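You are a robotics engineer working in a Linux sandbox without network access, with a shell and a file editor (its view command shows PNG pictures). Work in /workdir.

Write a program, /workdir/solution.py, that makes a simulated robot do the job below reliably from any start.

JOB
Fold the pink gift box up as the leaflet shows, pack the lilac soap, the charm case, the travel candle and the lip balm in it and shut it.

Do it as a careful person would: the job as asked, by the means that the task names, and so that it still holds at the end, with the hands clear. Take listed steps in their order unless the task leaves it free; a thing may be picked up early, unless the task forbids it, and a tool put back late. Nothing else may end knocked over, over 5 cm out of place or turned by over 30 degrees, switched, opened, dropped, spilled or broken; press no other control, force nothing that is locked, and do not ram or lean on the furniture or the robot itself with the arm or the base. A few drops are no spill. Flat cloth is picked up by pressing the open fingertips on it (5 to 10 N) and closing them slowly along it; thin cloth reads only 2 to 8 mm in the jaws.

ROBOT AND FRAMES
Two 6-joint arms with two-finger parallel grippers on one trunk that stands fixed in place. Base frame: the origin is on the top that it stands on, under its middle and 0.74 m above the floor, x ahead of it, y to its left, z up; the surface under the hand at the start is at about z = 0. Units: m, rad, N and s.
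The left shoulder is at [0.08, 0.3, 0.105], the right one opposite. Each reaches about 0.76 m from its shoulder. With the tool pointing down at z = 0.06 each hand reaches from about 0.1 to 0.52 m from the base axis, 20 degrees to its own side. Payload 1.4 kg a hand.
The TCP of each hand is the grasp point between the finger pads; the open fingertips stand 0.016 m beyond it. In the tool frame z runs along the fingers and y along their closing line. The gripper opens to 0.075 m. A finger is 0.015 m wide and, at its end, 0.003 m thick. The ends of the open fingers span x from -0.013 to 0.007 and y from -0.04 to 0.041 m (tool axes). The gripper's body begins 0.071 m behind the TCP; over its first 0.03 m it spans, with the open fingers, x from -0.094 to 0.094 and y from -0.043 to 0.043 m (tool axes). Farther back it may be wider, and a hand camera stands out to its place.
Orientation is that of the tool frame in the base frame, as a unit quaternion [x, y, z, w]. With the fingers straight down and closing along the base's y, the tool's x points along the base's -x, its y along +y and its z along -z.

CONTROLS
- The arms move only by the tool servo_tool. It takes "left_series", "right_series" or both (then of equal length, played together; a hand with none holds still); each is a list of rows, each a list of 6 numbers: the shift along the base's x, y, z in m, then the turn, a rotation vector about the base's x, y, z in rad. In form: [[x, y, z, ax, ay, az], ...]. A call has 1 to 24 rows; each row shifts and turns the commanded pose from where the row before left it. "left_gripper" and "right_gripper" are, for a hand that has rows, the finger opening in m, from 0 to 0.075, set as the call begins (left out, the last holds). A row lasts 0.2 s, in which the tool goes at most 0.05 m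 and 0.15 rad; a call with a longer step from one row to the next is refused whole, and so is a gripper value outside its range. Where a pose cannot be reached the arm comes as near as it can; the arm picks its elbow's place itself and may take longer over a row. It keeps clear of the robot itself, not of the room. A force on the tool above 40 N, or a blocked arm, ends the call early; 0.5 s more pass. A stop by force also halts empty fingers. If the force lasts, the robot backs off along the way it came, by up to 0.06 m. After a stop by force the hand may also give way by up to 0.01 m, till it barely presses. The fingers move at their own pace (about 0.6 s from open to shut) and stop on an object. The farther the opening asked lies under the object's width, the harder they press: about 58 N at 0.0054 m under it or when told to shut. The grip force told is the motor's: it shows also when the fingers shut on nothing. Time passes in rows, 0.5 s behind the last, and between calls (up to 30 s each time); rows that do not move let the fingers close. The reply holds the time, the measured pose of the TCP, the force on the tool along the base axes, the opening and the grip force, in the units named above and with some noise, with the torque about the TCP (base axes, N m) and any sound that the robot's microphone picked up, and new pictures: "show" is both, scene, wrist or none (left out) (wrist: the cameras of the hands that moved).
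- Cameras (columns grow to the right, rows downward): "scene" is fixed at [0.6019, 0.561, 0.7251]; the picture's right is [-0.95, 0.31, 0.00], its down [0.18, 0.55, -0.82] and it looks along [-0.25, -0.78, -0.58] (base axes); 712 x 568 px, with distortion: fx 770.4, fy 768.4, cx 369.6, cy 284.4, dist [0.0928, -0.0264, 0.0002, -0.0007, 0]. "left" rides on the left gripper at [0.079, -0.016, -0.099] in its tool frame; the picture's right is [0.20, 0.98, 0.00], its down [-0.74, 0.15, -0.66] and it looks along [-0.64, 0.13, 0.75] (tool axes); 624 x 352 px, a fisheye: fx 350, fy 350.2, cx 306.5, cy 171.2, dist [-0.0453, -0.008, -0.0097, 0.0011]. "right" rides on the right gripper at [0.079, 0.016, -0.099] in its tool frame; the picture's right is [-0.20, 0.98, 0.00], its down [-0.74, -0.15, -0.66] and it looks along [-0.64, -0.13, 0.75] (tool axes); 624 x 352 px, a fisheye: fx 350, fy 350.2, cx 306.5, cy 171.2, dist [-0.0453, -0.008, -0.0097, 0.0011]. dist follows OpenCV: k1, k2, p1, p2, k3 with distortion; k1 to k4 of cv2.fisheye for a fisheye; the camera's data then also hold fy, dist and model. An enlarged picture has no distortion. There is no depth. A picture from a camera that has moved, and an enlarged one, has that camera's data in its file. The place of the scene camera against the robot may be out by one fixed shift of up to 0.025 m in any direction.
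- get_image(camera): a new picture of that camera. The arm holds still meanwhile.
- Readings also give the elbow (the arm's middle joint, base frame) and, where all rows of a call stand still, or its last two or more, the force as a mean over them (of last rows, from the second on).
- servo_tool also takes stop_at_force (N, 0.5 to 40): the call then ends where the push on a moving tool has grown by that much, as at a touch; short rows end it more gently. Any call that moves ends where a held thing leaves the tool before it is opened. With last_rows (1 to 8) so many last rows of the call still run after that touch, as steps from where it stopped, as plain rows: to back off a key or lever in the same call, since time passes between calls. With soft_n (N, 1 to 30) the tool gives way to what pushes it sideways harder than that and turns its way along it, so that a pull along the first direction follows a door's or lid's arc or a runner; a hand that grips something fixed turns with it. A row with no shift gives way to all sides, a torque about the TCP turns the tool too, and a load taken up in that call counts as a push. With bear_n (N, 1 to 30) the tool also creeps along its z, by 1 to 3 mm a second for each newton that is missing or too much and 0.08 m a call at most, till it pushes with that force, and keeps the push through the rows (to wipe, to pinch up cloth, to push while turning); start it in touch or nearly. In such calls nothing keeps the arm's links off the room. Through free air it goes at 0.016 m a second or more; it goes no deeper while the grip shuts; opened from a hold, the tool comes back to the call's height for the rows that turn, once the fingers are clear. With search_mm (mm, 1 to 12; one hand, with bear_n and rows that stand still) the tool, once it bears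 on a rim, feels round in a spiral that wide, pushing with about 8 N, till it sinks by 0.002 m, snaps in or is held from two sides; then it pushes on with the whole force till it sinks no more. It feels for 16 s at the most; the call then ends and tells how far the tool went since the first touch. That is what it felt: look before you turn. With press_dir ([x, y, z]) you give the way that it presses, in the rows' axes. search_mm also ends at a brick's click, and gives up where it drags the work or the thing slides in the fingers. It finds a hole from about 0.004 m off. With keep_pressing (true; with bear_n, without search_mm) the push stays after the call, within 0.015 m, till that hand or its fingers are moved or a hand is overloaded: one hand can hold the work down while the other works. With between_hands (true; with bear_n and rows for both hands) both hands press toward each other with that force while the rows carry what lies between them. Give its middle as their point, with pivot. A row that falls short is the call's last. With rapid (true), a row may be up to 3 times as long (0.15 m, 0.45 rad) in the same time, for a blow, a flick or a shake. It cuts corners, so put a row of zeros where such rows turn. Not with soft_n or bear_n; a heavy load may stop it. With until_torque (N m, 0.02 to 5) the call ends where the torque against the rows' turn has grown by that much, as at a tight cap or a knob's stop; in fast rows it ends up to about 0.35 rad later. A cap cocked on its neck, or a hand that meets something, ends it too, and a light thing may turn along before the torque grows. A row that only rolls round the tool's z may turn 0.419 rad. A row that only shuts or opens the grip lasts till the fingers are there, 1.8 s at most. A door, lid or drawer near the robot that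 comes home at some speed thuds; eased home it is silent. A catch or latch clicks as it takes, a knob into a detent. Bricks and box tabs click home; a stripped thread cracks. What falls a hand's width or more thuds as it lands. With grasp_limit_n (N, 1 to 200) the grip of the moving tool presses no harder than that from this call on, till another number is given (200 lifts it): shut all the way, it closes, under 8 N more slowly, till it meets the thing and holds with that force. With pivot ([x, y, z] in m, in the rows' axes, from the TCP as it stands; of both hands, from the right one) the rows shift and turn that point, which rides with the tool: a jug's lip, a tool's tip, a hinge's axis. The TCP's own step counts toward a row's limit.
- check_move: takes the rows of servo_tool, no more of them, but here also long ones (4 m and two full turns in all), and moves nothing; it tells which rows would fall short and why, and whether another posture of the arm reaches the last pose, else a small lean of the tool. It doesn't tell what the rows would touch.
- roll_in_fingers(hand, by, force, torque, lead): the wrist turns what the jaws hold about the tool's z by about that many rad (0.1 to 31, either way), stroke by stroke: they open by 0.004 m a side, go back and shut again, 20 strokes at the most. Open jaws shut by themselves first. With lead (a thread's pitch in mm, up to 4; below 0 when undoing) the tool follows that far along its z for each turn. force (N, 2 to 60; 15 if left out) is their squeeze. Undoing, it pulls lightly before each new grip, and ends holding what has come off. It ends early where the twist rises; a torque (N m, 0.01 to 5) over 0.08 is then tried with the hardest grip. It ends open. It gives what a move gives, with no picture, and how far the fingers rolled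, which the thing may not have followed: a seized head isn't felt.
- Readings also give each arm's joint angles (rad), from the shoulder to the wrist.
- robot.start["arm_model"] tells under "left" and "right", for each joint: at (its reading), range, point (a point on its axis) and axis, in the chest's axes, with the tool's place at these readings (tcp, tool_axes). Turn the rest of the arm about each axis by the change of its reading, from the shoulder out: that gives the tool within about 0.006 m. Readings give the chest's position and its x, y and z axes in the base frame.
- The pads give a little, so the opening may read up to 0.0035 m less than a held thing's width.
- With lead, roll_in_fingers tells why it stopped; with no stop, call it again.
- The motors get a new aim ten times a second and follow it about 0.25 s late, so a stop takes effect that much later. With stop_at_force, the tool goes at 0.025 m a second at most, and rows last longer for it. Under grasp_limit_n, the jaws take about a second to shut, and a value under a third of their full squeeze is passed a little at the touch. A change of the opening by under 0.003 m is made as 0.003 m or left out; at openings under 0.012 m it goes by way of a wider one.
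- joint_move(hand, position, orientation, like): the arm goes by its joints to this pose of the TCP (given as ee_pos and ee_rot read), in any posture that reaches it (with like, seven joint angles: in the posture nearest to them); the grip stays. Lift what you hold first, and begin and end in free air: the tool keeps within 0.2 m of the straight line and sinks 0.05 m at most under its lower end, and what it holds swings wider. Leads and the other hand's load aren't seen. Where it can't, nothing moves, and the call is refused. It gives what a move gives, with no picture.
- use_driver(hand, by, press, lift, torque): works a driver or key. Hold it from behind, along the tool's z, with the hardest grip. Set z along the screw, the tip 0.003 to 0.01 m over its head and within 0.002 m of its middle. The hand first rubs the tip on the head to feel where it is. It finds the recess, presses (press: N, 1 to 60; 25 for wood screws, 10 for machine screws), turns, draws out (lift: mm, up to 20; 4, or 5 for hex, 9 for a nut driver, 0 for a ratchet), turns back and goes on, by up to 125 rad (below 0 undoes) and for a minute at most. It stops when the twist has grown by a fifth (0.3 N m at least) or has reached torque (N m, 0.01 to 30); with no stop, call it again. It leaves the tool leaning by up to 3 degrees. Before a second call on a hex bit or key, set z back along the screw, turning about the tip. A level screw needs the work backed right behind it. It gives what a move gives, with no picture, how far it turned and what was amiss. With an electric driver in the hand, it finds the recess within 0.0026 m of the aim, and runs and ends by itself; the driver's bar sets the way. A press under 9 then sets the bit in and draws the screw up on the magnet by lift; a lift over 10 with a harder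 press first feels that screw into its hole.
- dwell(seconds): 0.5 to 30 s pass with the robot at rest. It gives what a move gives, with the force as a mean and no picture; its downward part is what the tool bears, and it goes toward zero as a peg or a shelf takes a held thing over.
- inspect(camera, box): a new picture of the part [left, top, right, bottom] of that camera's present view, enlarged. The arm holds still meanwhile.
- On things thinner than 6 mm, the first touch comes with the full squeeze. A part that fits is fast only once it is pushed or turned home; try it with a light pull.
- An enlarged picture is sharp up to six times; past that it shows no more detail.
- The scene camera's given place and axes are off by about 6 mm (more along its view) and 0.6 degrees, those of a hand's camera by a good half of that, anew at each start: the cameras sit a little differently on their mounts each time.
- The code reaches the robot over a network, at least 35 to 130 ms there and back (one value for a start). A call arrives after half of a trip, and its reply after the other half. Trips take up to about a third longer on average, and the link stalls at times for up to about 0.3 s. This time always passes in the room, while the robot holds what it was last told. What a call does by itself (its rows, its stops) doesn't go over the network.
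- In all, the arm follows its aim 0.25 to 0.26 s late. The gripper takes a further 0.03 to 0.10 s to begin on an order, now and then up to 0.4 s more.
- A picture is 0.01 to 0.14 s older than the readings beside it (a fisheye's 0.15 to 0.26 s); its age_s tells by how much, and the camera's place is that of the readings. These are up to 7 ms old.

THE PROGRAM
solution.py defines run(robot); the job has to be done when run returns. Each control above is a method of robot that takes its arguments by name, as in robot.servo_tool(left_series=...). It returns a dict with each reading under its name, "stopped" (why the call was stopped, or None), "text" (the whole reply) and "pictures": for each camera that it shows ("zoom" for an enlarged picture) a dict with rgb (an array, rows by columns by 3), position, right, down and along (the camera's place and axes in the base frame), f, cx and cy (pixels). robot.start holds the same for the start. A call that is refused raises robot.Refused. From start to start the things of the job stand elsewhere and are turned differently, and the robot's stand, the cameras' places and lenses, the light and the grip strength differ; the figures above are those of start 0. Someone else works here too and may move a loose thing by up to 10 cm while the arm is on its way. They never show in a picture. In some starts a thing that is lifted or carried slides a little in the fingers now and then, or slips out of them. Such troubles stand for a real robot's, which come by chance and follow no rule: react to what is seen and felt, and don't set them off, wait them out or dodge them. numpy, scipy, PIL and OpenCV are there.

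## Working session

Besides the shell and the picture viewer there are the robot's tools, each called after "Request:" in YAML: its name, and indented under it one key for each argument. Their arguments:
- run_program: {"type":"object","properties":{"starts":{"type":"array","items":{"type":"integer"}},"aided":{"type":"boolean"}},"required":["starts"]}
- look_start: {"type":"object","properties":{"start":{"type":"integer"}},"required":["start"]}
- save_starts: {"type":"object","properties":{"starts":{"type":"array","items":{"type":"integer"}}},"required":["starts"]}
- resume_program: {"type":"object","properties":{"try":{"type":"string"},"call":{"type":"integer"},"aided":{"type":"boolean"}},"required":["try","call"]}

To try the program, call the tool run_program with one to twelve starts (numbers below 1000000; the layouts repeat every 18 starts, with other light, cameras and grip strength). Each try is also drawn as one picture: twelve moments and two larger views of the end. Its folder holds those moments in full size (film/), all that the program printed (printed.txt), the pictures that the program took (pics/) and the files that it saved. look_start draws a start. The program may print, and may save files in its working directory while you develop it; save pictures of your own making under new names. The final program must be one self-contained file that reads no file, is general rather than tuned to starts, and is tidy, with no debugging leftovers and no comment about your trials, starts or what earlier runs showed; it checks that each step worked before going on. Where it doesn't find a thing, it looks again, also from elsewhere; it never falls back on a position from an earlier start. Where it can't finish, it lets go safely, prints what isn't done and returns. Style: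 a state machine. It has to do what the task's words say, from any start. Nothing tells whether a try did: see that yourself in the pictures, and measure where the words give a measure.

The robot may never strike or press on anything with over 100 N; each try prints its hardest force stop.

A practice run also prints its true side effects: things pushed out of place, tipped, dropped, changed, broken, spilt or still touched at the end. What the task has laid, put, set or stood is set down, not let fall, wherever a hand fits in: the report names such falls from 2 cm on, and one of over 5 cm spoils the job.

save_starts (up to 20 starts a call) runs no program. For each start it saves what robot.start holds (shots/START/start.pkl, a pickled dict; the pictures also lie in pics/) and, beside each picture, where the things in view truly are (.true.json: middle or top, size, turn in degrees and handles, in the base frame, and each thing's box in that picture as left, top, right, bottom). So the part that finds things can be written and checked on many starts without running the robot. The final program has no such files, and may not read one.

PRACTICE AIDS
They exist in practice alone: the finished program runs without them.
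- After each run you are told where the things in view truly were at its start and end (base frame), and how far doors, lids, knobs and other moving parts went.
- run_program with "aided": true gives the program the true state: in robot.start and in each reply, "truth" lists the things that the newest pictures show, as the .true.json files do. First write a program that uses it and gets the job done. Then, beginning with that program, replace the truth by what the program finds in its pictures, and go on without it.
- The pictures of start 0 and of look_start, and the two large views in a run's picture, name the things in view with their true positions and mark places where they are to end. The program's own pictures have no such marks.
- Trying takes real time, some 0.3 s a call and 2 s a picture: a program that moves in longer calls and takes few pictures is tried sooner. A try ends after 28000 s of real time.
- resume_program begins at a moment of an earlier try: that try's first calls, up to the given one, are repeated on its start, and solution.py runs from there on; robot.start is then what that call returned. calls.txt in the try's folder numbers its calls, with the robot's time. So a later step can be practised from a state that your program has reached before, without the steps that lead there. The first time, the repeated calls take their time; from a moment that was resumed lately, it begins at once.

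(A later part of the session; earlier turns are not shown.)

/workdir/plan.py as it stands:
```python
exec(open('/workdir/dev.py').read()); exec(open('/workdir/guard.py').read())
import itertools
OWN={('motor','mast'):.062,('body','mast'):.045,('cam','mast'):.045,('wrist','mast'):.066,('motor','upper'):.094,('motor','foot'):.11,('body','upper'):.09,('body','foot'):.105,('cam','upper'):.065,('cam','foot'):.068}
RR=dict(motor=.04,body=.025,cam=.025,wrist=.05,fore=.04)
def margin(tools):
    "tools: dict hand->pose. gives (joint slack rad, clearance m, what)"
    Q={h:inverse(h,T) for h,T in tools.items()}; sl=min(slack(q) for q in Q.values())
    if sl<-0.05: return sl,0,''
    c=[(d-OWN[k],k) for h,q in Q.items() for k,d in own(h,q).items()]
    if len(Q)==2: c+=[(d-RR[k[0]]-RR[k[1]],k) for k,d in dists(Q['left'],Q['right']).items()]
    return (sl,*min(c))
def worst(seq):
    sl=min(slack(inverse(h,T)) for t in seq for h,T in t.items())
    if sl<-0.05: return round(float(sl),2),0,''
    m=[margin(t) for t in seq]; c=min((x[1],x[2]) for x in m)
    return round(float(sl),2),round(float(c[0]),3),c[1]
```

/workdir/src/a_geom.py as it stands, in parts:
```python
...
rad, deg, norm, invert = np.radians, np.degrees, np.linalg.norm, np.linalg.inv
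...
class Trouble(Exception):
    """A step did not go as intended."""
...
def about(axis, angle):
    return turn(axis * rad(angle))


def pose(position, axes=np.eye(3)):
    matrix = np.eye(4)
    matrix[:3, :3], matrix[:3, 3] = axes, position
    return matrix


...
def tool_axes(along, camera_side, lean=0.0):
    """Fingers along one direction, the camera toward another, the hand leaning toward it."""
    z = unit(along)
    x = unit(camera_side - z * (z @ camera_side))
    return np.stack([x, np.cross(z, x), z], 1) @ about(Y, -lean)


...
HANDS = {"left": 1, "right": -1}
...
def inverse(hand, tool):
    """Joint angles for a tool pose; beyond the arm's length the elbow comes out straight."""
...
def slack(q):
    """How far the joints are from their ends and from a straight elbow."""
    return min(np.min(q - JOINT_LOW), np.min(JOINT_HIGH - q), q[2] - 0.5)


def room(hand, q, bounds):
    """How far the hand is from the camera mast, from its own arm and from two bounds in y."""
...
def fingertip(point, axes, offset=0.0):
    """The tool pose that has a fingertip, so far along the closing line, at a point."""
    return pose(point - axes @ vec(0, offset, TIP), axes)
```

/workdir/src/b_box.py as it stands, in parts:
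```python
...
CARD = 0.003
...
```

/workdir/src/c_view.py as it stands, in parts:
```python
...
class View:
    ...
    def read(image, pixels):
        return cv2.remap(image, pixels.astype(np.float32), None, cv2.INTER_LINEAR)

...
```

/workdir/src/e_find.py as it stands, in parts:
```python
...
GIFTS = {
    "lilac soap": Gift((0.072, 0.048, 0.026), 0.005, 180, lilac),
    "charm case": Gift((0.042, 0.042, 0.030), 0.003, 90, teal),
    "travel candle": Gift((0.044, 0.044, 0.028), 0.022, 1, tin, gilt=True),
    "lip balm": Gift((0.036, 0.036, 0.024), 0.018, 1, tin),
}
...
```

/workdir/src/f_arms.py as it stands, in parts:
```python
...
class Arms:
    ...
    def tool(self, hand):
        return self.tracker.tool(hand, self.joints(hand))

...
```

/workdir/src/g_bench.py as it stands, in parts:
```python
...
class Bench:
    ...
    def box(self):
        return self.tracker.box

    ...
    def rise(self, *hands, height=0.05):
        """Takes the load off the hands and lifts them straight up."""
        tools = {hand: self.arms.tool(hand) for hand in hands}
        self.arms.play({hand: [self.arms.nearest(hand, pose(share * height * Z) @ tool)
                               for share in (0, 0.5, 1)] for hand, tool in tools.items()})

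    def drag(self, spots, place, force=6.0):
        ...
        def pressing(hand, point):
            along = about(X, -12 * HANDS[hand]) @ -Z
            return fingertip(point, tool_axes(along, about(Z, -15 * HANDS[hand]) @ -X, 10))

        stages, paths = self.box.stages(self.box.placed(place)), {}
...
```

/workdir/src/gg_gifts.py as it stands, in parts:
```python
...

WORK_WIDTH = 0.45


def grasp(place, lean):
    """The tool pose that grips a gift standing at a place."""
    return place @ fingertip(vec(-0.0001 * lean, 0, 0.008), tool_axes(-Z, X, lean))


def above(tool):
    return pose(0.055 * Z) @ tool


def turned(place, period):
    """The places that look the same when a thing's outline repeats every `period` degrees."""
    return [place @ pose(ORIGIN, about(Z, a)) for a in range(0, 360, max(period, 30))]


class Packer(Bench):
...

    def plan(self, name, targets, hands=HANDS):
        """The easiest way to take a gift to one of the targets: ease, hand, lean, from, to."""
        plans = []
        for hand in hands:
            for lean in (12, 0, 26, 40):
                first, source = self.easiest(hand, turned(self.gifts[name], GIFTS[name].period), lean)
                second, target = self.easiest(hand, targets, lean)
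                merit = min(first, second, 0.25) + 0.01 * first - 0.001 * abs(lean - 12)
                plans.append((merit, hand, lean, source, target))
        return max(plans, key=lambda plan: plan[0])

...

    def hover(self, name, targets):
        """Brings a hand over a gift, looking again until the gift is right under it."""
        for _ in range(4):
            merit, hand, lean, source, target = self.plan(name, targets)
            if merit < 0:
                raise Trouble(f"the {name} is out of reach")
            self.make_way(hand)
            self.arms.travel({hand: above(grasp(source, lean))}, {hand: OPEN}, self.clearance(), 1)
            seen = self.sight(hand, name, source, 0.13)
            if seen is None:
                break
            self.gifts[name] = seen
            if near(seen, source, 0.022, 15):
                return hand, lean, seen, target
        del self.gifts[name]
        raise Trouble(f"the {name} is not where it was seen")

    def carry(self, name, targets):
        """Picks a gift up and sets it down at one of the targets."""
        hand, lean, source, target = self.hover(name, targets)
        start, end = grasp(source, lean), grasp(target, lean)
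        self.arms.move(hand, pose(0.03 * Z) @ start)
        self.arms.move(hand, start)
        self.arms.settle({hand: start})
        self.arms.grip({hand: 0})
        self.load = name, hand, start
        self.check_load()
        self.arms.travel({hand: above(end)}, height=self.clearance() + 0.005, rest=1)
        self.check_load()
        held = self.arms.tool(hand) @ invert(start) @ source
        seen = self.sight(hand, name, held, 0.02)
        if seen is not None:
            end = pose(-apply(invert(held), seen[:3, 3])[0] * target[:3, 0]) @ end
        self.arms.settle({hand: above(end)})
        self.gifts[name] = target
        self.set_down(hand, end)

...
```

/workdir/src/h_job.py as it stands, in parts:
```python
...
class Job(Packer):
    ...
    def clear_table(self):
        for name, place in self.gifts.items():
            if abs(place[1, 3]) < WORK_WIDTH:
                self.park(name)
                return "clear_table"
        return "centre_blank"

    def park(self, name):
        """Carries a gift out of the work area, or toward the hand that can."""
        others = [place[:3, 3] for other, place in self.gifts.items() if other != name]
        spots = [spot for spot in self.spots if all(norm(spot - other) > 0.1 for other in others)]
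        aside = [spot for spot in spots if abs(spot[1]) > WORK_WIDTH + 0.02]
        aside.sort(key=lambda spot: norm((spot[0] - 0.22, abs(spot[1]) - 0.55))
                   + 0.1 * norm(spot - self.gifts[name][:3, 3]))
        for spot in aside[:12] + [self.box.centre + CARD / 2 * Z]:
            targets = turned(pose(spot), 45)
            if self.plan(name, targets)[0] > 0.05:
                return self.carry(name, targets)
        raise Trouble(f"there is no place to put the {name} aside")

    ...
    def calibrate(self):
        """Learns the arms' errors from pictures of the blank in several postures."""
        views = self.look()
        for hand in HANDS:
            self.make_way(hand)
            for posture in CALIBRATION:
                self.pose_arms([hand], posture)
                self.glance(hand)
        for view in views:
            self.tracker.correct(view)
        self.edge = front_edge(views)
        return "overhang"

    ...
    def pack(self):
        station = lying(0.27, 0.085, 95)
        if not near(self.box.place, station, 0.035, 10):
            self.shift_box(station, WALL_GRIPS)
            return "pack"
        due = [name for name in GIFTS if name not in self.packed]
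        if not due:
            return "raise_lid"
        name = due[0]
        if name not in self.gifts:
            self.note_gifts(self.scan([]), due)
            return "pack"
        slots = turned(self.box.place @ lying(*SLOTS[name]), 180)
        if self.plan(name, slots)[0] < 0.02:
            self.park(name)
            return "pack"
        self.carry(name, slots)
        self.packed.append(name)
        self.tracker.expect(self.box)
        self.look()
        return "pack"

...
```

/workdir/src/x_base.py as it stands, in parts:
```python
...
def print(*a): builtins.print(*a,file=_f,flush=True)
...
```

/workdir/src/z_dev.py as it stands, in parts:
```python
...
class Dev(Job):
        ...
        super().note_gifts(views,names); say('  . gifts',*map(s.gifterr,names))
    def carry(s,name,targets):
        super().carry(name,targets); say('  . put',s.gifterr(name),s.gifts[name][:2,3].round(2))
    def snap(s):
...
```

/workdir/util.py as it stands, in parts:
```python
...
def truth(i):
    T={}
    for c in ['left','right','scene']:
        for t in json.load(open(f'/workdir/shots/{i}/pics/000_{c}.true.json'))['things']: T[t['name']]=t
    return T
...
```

```bash
cd /workdir && cat > tmp/t6.py <<'E'
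exec(open('/workdir/plan.py').read())
from util import truth
for i in range(18):
  for n,t in truth(i).items():
    if n not in GIFTS: continue
    P=pose((*t['centre'][:2],0),about(Z,t['yaw']+90)); o={}
    for h in HANDS:
        o[h]=[]
        for lean in (-25,-12,0,12,26,40):
            def e(T): q=inverse(h,T); return min(slack(q),8*room(h,q,(-1,1)))
            o[h].append(round(float(max(min(e(grasp(p,lean)),e(above(grasp(p,lean)))) for p in turned(P,GIFTS[n].period))),2))
    h='left' if truth(i)['pink gift box']['centre'][1]>0 else 'right'
    if max(o[h][2:])<0.2: print(i,n,t['centre'][:2],t['yaw']+90,h,o)
E
python3 tmp/t6.py
```

```text
4 charm case [0.037, -0.109] -12.0 right {'left': [0.07, 0.16, 0.08, 0.0, -0.06, -0.07], 'right': [0.26, 0.16, 0.08, 0.0, -0.06, 0.0]}
5 charm case [0.014, 0.126] 256.0 left {'left': [0.19, 0.16, 0.12, 0.13, 0.14, -0.02], 'right': [0.12, 0.1, 0.12, 0.1, 0.11, 0.13]}
6 travel candle [0.1, -0.069] -25.0 right {'left': [0.26, 0.17, 0.13, 0.06, 0.06, 0.08], 'right': [0.26, 0.17, 0.1, 0.09, 0.09, 0.14]}
8 travel candle [0.04, -0.126] 90.0 right {'left': [0.19, 0.21, 0.18, 0.14, 0.13, 0.14], 'right': [0.31, 0.24, 0.18, 0.19, 0.15, 0.16]}
10 lip balm [0.087, 0.093] 261.0 right {'left': [0.27, 0.26, 0.18, 0.11, 0.13, 0.21], 'right': [0.3, 0.26, 0.18, 0.13, 0.17, 0.14]}
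12 lilac soap [0.115, 0.023] 58.0 left {'left': [0.01, -0.1, -0.21, -0.21, -0.12, 0.02], 'right': [-0.19, 0.09, 0.07, 0.03, -0.07, -0.14]}
```

```bash
cd /workdir && python3 - <<'E'
p='/workdir/src/h_job.py'; s=open(p).read()
a=s.index('        for spot in aside[:12]'); b=s.index('        raise Trouble(f"there is no place')
s=s[:a]+'''        midway = sorted(spots + [self.box.centre + CARD / 2 * Z],
                        key=lambda spot: norm(spot - 0.27 * X)) if relay else []
        for spot in aside[:12] + midway[:1]:
            targets = turned(pose(spot), 45)
            if self.plan(name, targets, ANY_LEAN)[0] > 0.01:
                return self.carry(name, targets, ANY_LEAN)
'''+s[b:]
s=s.replace('''    def park(self, name):
        """Carries a gift out of the work area, or toward the hand that can."""''','''    def park(self, name, relay=False):
        """Carries a gift out of the work area, or else relays it to the hand that can."""''')
s=s.replace('''                self.park(name)
                return "clear_table"''','''                self.park(name, relay=True)
                return "clear_table"''')
s=s.replace("self.plan(name, slots)[0]","self.plan(name, slots, BOX_LEAN)[0]").replace("self.carry(name, slots)","self.carry(name, slots, BOX_LEAN)")
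open(p,'w').write(s)
p='/workdir/src/gg_gifts.py'; s=open(p).read()
s=s.replace("WORK_WIDTH = 0.45\n","WORK_WIDTH = 0.45\nBOX_LEAN = (0, 12, 26, 40)\nANY_LEAN = (-25, -12, *BOX_LEAN)\n")
s=s.replace("def plan(self, name, targets, hands=HANDS)","def plan(self, name, targets, leans)").replace("for hand in hands:\n            for lean in (12, 0, 26, 40):","for hand in HANDS:\n            for lean in leans:")
s=s.replace("min(first, second, 0.25) + 0.01 * first - 0.001 * abs(lean - 12)","min(first, second, 0.25 - 0.001 * abs(lean - 12)) + 0.01 * first")
s=s.replace("def hover(self, name, targets)","def hover(self, name, targets, leans)").replace("self.plan(name, targets)","self.plan(name, targets, leans)").replace("def carry(self, name, targets)","def carry(self, name, targets, leans)").replace("self.hover(name, targets)","self.hover(name, targets, leans)")
open(p,'w').write(s)
p='/workdir/src/g_bench.py'; s=open(p).read()
s=s.replace('''            return fingertip(point, tool_axes(along, about(Z, -15 * HANDS[hand]) @ -X, 10))
''','''            camera_side = about(Z, (165 if len(spots) > 1 else 105) * HANDS[hand]) @ X
            return fingertip(point, tool_axes(along, camera_side, 10))
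''')
s=s.replace('''        """Takes the load off the hands and lifts them straight up."""
        tools = {hand: self.arms.tool(hand) for hand in hands}
''','''        """Takes the load off the hands and lifts them straight up."""
        tools = {hand: self.arms.tool(hand) for hand in hands}
''')
open(p,'w').write(s)
p='/workdir/src/z_dev.py'; s=open(p).read()
s=s.replace("def carry(s,name,targets):\n        super().carry(name,targets)","def carry(s,name,*a):\n        super().carry(name,*a)")
open(p,'w').write(s)
E
./mkdev; for i in 0 3 6 7 9 11 12 13 14 17; do echo L$i; python3 dry.py $i 0.$((37+i%4*4)) q | grep -v "roll_front\|raise_front\|raise_lid\|tuck_in\|wing" | cut -c1-200; done; ./mkdev last=raise_front troubles=2
cat > out <<'E'
#!/bin/bash
# out [run] [start] [grep]
r=${1:-.}; [ $r = . ] && r=$(ls /workdir/runs|tail -1|cut -c1-3)
for d in /workdir/runs/${r}_start${2:-*}; do echo "#### $(basename $d)"; grep -E "${3:-.}" $d/out.txt | cut -c1-170; done
E
```

```text
L0
== END done 323 t709 (261,-298,2) h-5 
L3
   warn ['clear_table', 'park', 'carry', 'carry', 'hover', 'travel'] {('body', 'cam'): 0.011}
   warn ['clear_table', 'park', 'carry', 'carry', 'travel'] {('body', 'cam'): 0.017}
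== END done 338 t723 (201,117,2) h-5 
L6
== END done 322 t713 (252,-288,2) h26 
L7
== END done 322 t709 (265,-342,2) h-24 
L9
== END done 320 t707 (259,-220,2) h-33 
L11
== END done 316 t690 (256,297,2) h28 
L12
== END done 316 t688 (247,280,2) h26 
L13
== END done 331 t723 (268,-167,2) h13 
L14
== END done 323 t712 (262,-300,2) h15 
L17
== END done 332 t730 (226,-205,2) h-25 
```

Request:
run_program:
  starts: [0,12,16,10]
  aided: true

```text
start 0: the program ran to its end; ended at 384 s after 216 calls; force stops 0; side effects: none; picture: runs/061_start0/film.png
truly, at the start (base frame, m): pink gift box middle [0.261, -0.298, 0.002], turned 85.0 degrees; lilac soap middle [0.399, -0.546, 0.013], turned 122.0 degrees; pink gift box inside top [0.26, -0.298, 0.003], turned 85.0 degrees; charm case middle [0.178, -0.55, 0.015], turned 152.0 degrees; travel candle middle [0.12, -0.053, 0.014], turned -34.0 degrees; lip balm middle [0.407, -0.005, 0.012], turned -84.0 degrees; pink gift box inner wall middle [0.399, -0.309, 0.002], turned to 0.0 degrees (shut 90.0, open 0.0); pink gift box wall top middle [0.374, -0.307, 0.002], turned to -0.0 degrees (shut 90.0, open 0.0); pink gift box front wall middle [0.349, -0.305, 0.002], turned to -0.0 degrees (shut 90.0, open 0.0); pink gift box right front ear middle [0.361, -0.193, 0.002], turned to -0.0 degrees (shut 90.0, open 0.0); pink gift box left front ear middle [0.342, -0.418, 0.002], turned to -0.0 degrees (shut 90.0, open 0.0); pink gift box right side middle [0.271, -0.185, 0.002], turned to 0.0 degrees (shut 90.0, open 0.0); pink gift box left side middle [0.252, -0.411, 0.002], turned to 0.0 degrees (shut 90.0, open 0.0); pink gift box back wall middle [0.173, -0.291, 0.002], turned to -0.0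 degrees (shut 90.0, open 0.0); pink gift box right back ear middle [0.183, -0.178, 0.002], turned to 0.0 degrees (shut 90.0, open 0.0); pink gift box left back ear middle [0.165, -0.403, 0.002], turned to 0.0 degrees (shut 90.0, open 0.0)
truly, at the end (base frame, m): pink gift box middle [0.276, -0.001, 0.002], turned 87.0 degrees; lilac soap middle [0.399, -0.546, 0.013], turned 122.0 degrees; pink gift box inside top [0.275, -0.001, 0.003], turned 87.0 degrees; charm case middle [0.178, -0.55, 0.015], turned 152.0 degrees; travel candle middle [0.268, -0.501, 0.014], turned -171.0 degrees; lip balm middle [0.277, -0.602, 0.012], turned -159.0 degrees; pink gift box left front ear middle [0.339, -0.078, 0.031], turned to 81.9 degrees (shut 90.0, open 0.0); pink gift box right front ear middle [0.355, 0.071, 0.031], turned to 66.6 degrees (shut 90.0, open 0.0); pink gift box right side middle [0.282, 0.099, 0.022], turned to 68.8 degrees (shut 90.0, open 0.0); pink gift box left side middle [0.271, -0.1, 0.022], turned to 69.1 degrees (shut 90.0, open 0.0); pink gift box right back ear middle [0.216, 0.079, 0.03], turned to 85.9 degrees (shut 90.0, open 0.0); pink gift box left back ear middle [0.208, -0.073, 0.03], turned to 87.5 degrees (shut 90.0, open 0.0); pink gift box front wall middle [0.365, -0.006, 0.002], turned to 1.0 degrees (shut 90.0, open 0.0); pink gift box wall top middle [0.389, -0.007, 0.002], turned to 0.4 degrees (shut 90.0, open 0.0); pink gift box inner wall middle [0.414, -0.008, 0.003], turned to 0.1 degrees (shut 90.0, open 0.0); pink gift box back wall middle [0.188, 0.004, 0.002], turned to -0.1 degrees (shut 90.0, open 0.0)
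truly, parts that move: pink gift box inner wall turns from 90 (shut) to 0 (open) degrees: 0 at the start, 0 to 0.1 on the way, 0.1 at the end; pink gift box wall top turns from 90 (shut) to 0 (open) degrees: -0 at the start, -0 to 0.4 on the way, 0.4 at the end; pink gift box front wall turns from 90 (shut) to 0 (open) degrees: -0 at the start, -0.2 to 2.1 on the way, 1 at the end; pink gift box right front ear turns from 90 (shut) to 0 (open) degrees: -0 at the start, -1.3 to 132.8 on the way, 66.6 at the end; pink gift box left front ear turns from 90 (shut) to 0 (open) degrees: -0 at the start, -1.3 to 159.7 on the way, 81.9 at the end; pink gift box right side turns from 90 (shut) to 0 (open) degrees: 0 at the start, 0 to 136.4 on the way, 68.8 at the end; pink gift box left side turns from 90 (shut) to 0 (open) degrees: 0 at the start, 0 to 136.3 on the way, 69.1 at the end; pink gift box back wall turns from 90 (shut) to 0 (open) degrees: -0 at the start, -0.9 to 1.8 on the way, -0.1 at the end

start 12: the program ran to its end; ended at 123 s after 80 calls; force stops 0; side effects: pamper soap was dropped, not set down; lilac soap was let fall 5 cm into its place; picture: runs/061_start12/film.png
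truly, at the start (base frame, m): pink gift box middle [0.247, 0.28, 0.002], turned 116.0 degrees; lilac soap middle [0.115, 0.023, 0.013], turned -32.0 degrees; pink gift box inside top [0.245, 0.279, 0.003], turned 116.0 degrees; charm case middle [0.334, 0.114, 0.015], turned 118.0 degrees; travel candle middle [0.37, 0.557, 0.014], turned -149.0 degrees; lip balm middle [0.104, 0.553, 0.012], turned -48.0 degrees; pink gift box inner wall middle [0.37, 0.341, 0.002], turned to 0.0 degrees (shut 90.0, open 0.0); pink gift box wall top middle [0.348, 0.33, 0.002], turned to -0.0 degrees (shut 90.0, open 0.0); pink gift box front wall middle [0.326, 0.319, 0.002], turned to -0.0 degrees (shut 90.0, open 0.0); pink gift box left front ear middle [0.378, 0.219, 0.002], turned to -0.0 degrees (shut 90.0, open 0.0); pink gift box left side middle [0.297, 0.179, 0.002], turned to 0.0 degrees (shut 90.0, open 0.0); pink gift box right front ear middle [0.278, 0.421, 0.002], turned to -0.0 degrees (shut 90.0, open 0.0); pink gift box right side middle [0.197, 0.381, 0.002], turned to 0.0 degrees (shut 90.0, open 0.0); pink gift box back wall middle [0.168, 0.241, 0.002], turned to -0.0 degrees (shut 90.0, open 0.0); pink gift box left back ear middle [0.219, 0.14, 0.002], turned to 0.0 degrees (shut 90.0, open 0.0); pink gift box right back ear middle [0.118, 0.342, 0.002], turned to 0.0 degrees (shut 90.0, open 0.0)
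truly, at the end (base frame, m): pink gift box middle [0.247, 0.28, 0.002], turned 116.0 degrees; lilac soap middle [0.148, 0.038, 0.013], turned -31.0 degrees; pink gift box inside top [0.245, 0.279, 0.003], turned 116.0 degrees; charm case middle [0.334, 0.114, 0.015], turned 118.0 degrees; travel candle middle [0.37, 0.557, 0.014], turned -149.0 degrees; lip balm middle [0.104, 0.553, 0.012], turned -48.0 degrees; pink gift box left lid wing middle [0.137, 0.111, 0.002], turned to 0.0 degrees (shut 90.0, open 0.0); pink gift box left back ear middle [0.219, 0.14, 0.002], turned to 0.0 degrees (shut 90.0, open 0.0); pink gift box lid middle [0.094, 0.204, 0.002], turned to -0.0 degrees (shut 90.0, open 0.0); pink gift box lid flap middle [0.023, 0.169, 0.002], turned to 0.0 degrees (shut 90.0, open 0.0); pink gift box left side middle [0.297, 0.179, 0.002], turned to 0.0 degrees (shut 90.0, open 0.0); pink gift box back wall middle [0.168, 0.241, 0.002], turned to -0.0 degrees (shut 90.0, open 0.0); pink gift box right lid wing middle [0.045, 0.295, 0.002], turned to 0.0 degrees (shut 90.0, open 0.0); pink gift box left front ear middle [0.378, 0.219, 0.002], turned to -0.0 degrees (shut 90.0, open 0.0); pink gift box right back ear middle [0.118, 0.342, 0.002], turned to 0.0 degrees (shut 90.0, open 0.0); pink gift box front wall middle [0.326, 0.319, 0.002], turned to -0.0 degrees (shut 90.0, open 0.0)
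truly, parts that move: pink gift box inner wall turns from 90 (shut) to 0 (open) degrees: 0 at the start, 0 to 0 on the way, 0 at the end; pink gift box wall top turns from 90 (shut) to 0 (open) degrees: -0 at the start, -0 to -0 on the way, -0 at the end; pink gift box front wall turns from 90 (shut) to 0 (open) degrees: -0 at the start, -0 to -0 on the way, -0 at the end; pink gift box left front ear turns from 90 (shut) to 0 (open) degrees: -0 at the start, -0 to -0 on the way, -0 at the end; pink gift box left side turns from 90 (shut) to 0 (open) degrees: 0 at the start, 0 to 0 on the way, 0 at the end; pink gift box right front ear turns from 90 (shut) to 0 (open) degrees: -0 at the start, -0 to -0 on the way, -0 at the end; pink gift box right side turns from 90 (shut) to 0 (open) degrees: 0 at the start, 0 to 0 on the way, 0 at the end; pink gift box back wall turns from 90 (shut) to 0 (open) degrees: -0 at the start, -0 to -0 on the way, -0 at the end

start 16: the program ran to its end; ended at 134 s after 84 calls; force stops 0; side effects: none; picture: runs/061_start16/film.png
truly, at the start (base frame, m): pink gift box middle [0.178, 0.081, 0.002], turned -94.0 degrees; lilac soap middle [0.14, -0.135, 0.013], turned -19.0 degrees; pink gift box inside top [0.18, 0.081, 0.003], turned -94.0 degrees; charm case middle [0.292, -0.111, 0.015], turned 151.0 degrees; travel candle middle [0.274, 0.423, 0.014], turned 93.0 degrees; lip balm middle [0.162, 0.417, 0.012], turned 13.0 degrees; pink gift box right lid wing middle [0.344, -0.035, 0.002], turned to 0.0 degrees (shut 90.0, open 0.0); pink gift box right back ear middle [0.257, -0.039, 0.002], turned to 0.0 degrees (shut 90.0, open 0.0); pink gift box right side middle [0.17, -0.032, 0.002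], turned to 0.0 degrees (shut 90.0, open 0.0); pink gift box lid flap middle [0.427, 0.062, 0.002], turned to -0.0 degrees (shut 90.0, open 0.0); pink gift box lid middle [0.349, 0.068, 0.002], turned to -0.0 degrees (shut 90.0, open 0.0); pink gift box back wall middle [0.266, 0.074, 0.002], turned to -0.0 degrees (shut 90.0, open 0.0); pink gift box right front ear middle [0.08, -0.025, 0.002], turned to -0.0 degrees (shut 90.0, open 0.0)
truly, at the end (base frame, m): pink gift box middle [0.178, 0.081, 0.002], turned -94.0 degrees; lilac soap middle [0.14, -0.135, 0.013], turned -19.0 degrees; pink gift box inside top [0.18, 0.081, 0.003], turned -94.0 degrees; charm case middle [0.292, -0.111, 0.015], turned 151.0 degrees; travel candle middle [0.274, 0.423, 0.014], turned 93.0 degrees; lip balm middle [0.162, 0.417, 0.012], turned 13.0 degrees; pink gift box right side middle [0.17, -0.032, 0.002], turned to 0.0 degrees (shut 90.0, open 0.0); pink gift box right front ear middle [0.08, -0.025, 0.002], turned to -0.0 degrees (shut 90.0, open 0.0); pink gift box right back ear middle [0.257, -0.039, 0.002], turned to 0.0 degrees (shut 90.0, open 0.0); pink gift box front wall middle [0.09, 0.087, 0.002], turned to -0.0 degrees (shut 90.0, open 0.0); pink gift box right lid wing middle [0.344, -0.035, 0.002], turned to 0.0 degrees (shut 90.0, open 0.0); pink gift box wall top middle [0.065, 0.089, 0.002], turned to -0.0 degrees (shut 90.0, open 0.0); pink gift box back wall middle [0.266, 0.074, 0.002], turned to -0.0 degrees (shut 90.0, open 0.0); pink gift box inner wall middle [0.041, 0.091, 0.002], turned to 0.0 degrees (shut 90.0, open 0.0); pink gift box lid middle [0.349, 0.068, 0.002], turned to -0.0 degrees (shut 90.0, open 0.0); pink gift box left side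 middle [0.187, 0.193, 0.002], turned to 0.0 degrees (shut 90.0, open 0.0)
truly, parts that move: pink gift box right lid wing turns from 90 (shut) to 0 (open) degrees: 0 at the start, 0 to 0 on the way, 0 at the end; pink gift box right back ear turns from 90 (shut) to 0 (open) degrees: 0 at the start, 0 to 0 on the way, 0 at the end; pink gift box right side turns from 90 (shut) to 0 (open) degrees: 0 at the start, 0 to 0 on the way, 0 at the end; pink gift box lid flap turns from 90 (shut) to 0 (open) degrees: -0 at the start, -0 to -0 on the way, -0 at the end; pink gift box lid turns from 90 (shut) to 0 (open) degrees: -0 at the start, -0 to -0 on the way, -0 at the end; pink gift box back wall turns from 90 (shut) to 0 (open) degrees: -0 at the start, -0 to -0 on the way, -0 at the end; pink gift box right front ear turns from 90 (shut) to 0 (open) degrees: -0 at the start, -0 to -0 on the way, -0 at the end; pink gift box left back ear turns from 90 (shut) to 0 (open) degrees: 0 at the start, 0 to 0 on the way, 0 at the end

start 10: the program ran to its end; ended at 386 s after 208 calls; force stops 0; side effects: none; picture: runs/061_start10/film.png
truly, at the start (base frame, m): pink gift box middle [0.21, -0.174, 0.002], turned 74.0 degrees; lilac soap middle [0.015, -0.502, 0.013], turned 179.0 degrees; pink gift box inside top [0.208, -0.174, 0.003], turned 74.0 degrees; charm case middle [0.175, -0.439, 0.015], turned 86.0 degrees; travel candle middle [0.161, 0.044, 0.014], turned 121.0 degrees; lip balm middle [0.087, 0.093, 0.012], turned 171.0 degrees; pink gift box inner wall middle [0.342, -0.213, 0.002], turned to 0.0 degrees (shut 90.0, open 0.0); pink gift box wall top middle [0.318, -0.206, 0.002], turned to -0.0 degrees (shut 90.0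, open 0.0); pink gift box left front ear middle [0.264, -0.308, 0.002], turned to -0.0 degrees (shut 90.0, open 0.0); pink gift box front wall middle [0.294, -0.199, 0.002], turned to -0.0 degrees (shut 90.0, open 0.0); pink gift box right front ear middle [0.328, -0.092, 0.002], turned to -0.0 degrees (shut 90.0, open 0.0); pink gift box left side middle [0.178, -0.283, 0.002], turned to 0.0 degrees (shut 90.0, open 0.0); pink gift box right side middle [0.242, -0.066, 0.002], turned to 0.0 degrees (shut 90.0, open 0.0); pink gift box left back ear middle [0.094, -0.258, 0.002], turned to 0.0 degrees (shut 90.0, open 0.0); pink gift box back wall middle [0.125, -0.149, 0.002], turned to -0.0 degrees (shut 90.0, open 0.0); pink gift box right back ear middle [0.158, -0.041, 0.002], turned to 0.0 degrees (shut 90.0, open 0.0)
truly, at the end (base frame, m): pink gift box middle [0.283, -0.004, 0.002], turned 86.0 degrees; lilac soap middle [0.015, -0.502, 0.013], turned 179.0 degrees; pink gift box inside top [0.281, -0.004, 0.003], turned 86.0 degrees; charm case middle [0.228, -0.558, 0.015], turned 134.0 degrees; travel candle middle [0.298, -0.475, 0.014], turned -43.0 degrees; pink gift box right front ear middle [0.361, 0.067, 0.031], turned to 67.6 degrees (shut 90.0, open 0.0); pink gift box left front ear middle [0.345, -0.082, 0.031], turned to 82.2 degrees (shut 90.0, open 0.0); pink gift box right side middle [0.289, 0.095, 0.022], turned to 69.0 degrees (shut 90.0, open 0.0); pink gift box left side middle [0.276, -0.103, 0.022], turned to 69.2 degrees (shut 90.0, open 0.0); pink gift box right back ear middle [0.222, 0.076, 0.031], turned to 85.3 degrees (shut 90.0, open 0.0); pink gift box left back ear middle [0.214, -0.076, 0.031], turned to 87.6 degrees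 (shut 90.0, open 0.0); pink gift box front wall middle [0.371, -0.009, 0.002], turned to 0.9 degrees (shut 90.0, open 0.0); pink gift box wall top middle [0.395, -0.011, 0.002], turned to -0.0 degrees (shut 90.0, open 0.0); pink gift box inner wall middle [0.42, -0.012, 0.002], turned to -0.0 degrees (shut 90.0, open 0.0); pink gift box back wall middle [0.194, 0.001, 0.002], turned to -0.3 degrees (shut 90.0, open 0.0); pink gift box right lid wing middle [0.115, 0.11, 0.002], turned to 0.2 degrees (shut 90.0, open 0.0)
truly, parts that move: pink gift box inner wall turns from 90 (shut) to 0 (open) degrees: 0 at the start, 0 to 0 on the way, -0 at the end; pink gift box wall top turns from 90 (shut) to 0 (open) degrees: -0 at the start, -0 to -0 on the way, -0 at the end; pink gift box left front ear turns from 90 (shut) to 0 (open) degrees: -0 at the start, -1.4 to 159.2 on the way, 82.2 at the end; pink gift box front wall turns from 90 (shut) to 0 (open) degrees: -0 at the start, -0.2 to 1.7 on the way, 0.9 at the end; pink gift box right front ear turns from 90 (shut) to 0 (open) degrees: -0 at the start, -1.3 to 134.1 on the way, 67.6 at the end; pink gift box left side turns from 90 (shut) to 0 (open) degrees: 0 at the start, 0 to 136.1 on the way, 69.2 at the end; pink gift box right side turns from 90 (shut) to 0 (open) degrees: 0 at the start, 0 to 136.3 on the way, 69 at the end; pink gift box left back ear turns from 90 (shut) to 0 (open) degrees: 0 at the start, -1.4 to 166.5 on the way, 87.6 at the end
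```

```bash
cd /workdir && ls && ./out 061 12
```

```text
__pycache__
dev.py
dry.py
exp
guard.py
kin0.py
lg.py
mk
mkdev
old
out
pics
plan.py
rel.py
runs
shots
show.py
solution.py
src
start0
tab.py
tmp
util.py
#### 061_start12
== survey 1 t1 (247,280,2) h26 
  . look 4 s q0.81 +10 -11 +0.1
  . look 6 l q0.79 +10 -3 -0.2
  . look 8 l q0.77 +1 -3 -0.2
  . look 10 l q0.69 +0 -4 -0.2
  . look 12 l q0.83 -0 -3 -0.0
  . look 14 r q0.00 -0 -3 -0.0
  . look 16 r q0.00 -0 -3 -0.0
  . gifts lilac [-2, -3] charm [-5, -5] trave [-1, -3] lip b [-2, -3]
== clear_table 17 t24 (247,280,2) h26 
== recover 26 t37 (247,280,2) h26 
!! TROUBLE stopped in row 6 (left hand): the held thing left the tool; the commanded pose is now the measured one ['clear_table', 'park', 'carry', 'carry', 'travel', 'pla
   26  (247,280,2) h26  | w 0.0 74.9 F [-3, 0, -1] [0, 0, 1]
  . look 32 lr q0.94 -5 -2 +0.1
== survey 32 t42 (247,280,2) h26 
  . look 35 s q0.80 +2 -4 -0.3
  . look 37 l q0.79 +0 -3 -0.2
  . look 39 l q0.77 +0 -3 -0.2
  . look 41 l q0.69 -0 -3 -0.2
  . look 43 l q0.81 -0 -3 -0.0
  . look 45 r q0.00 -0 -3 -0.0
  . look 47 r q0.00 -0 -3 -0.0
  . gifts lilac [-2, -1] charm [-4, -3] trave [0, -3] lip b [-1, -3]
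== clear_table 48 t68 (247,280,2) h26 
== recover 52 t78 (247,280,2) h26 
!! TROUBLE the lilac soap is not where it was seen ['clear_table', 'park', 'carry', 'carry', 'hover']
   52  (247,280,2) h26  | w 74.9 74.9 F [1, -1, 1] [0, -1, 1]
  . look 58 lr q0.94 -5 -3 +0.1
== survey 58 t87 (247,280,2) h26 
  . look 61 s q0.81 +2 -3 -0.2
  . look 63 l q0.80 -0 -4 -0.2
  . look 65 l q0.77 +0 -3 -0.2
  . look 67 l q0.69 -0 -3 -0.1
  . look 69 l q0.81 +0 -3 -0.0
  . look 71 r q0.00 +0 -3 -0.0
  . look 73 r q0.00 +0 -3 -0.0
  . gifts lilac [-2, -1] charm [-3, -3] trave [-1, -3] lip b [-1, -3]
== clear_table 74 t112 (247,280,2) h26 
== recover 78 t122 (247,280,2) h26 
!! TROUBLE the lilac soap is not where it was seen ['clear_table', 'park', 'carry', 'carry', 'hover']
   78  (247,280,2) h26  | w 74.9 74.9 F [0, 2, 0] [0, 0, 0]
== END recover 79 t122 (247,280,2) h26 
```

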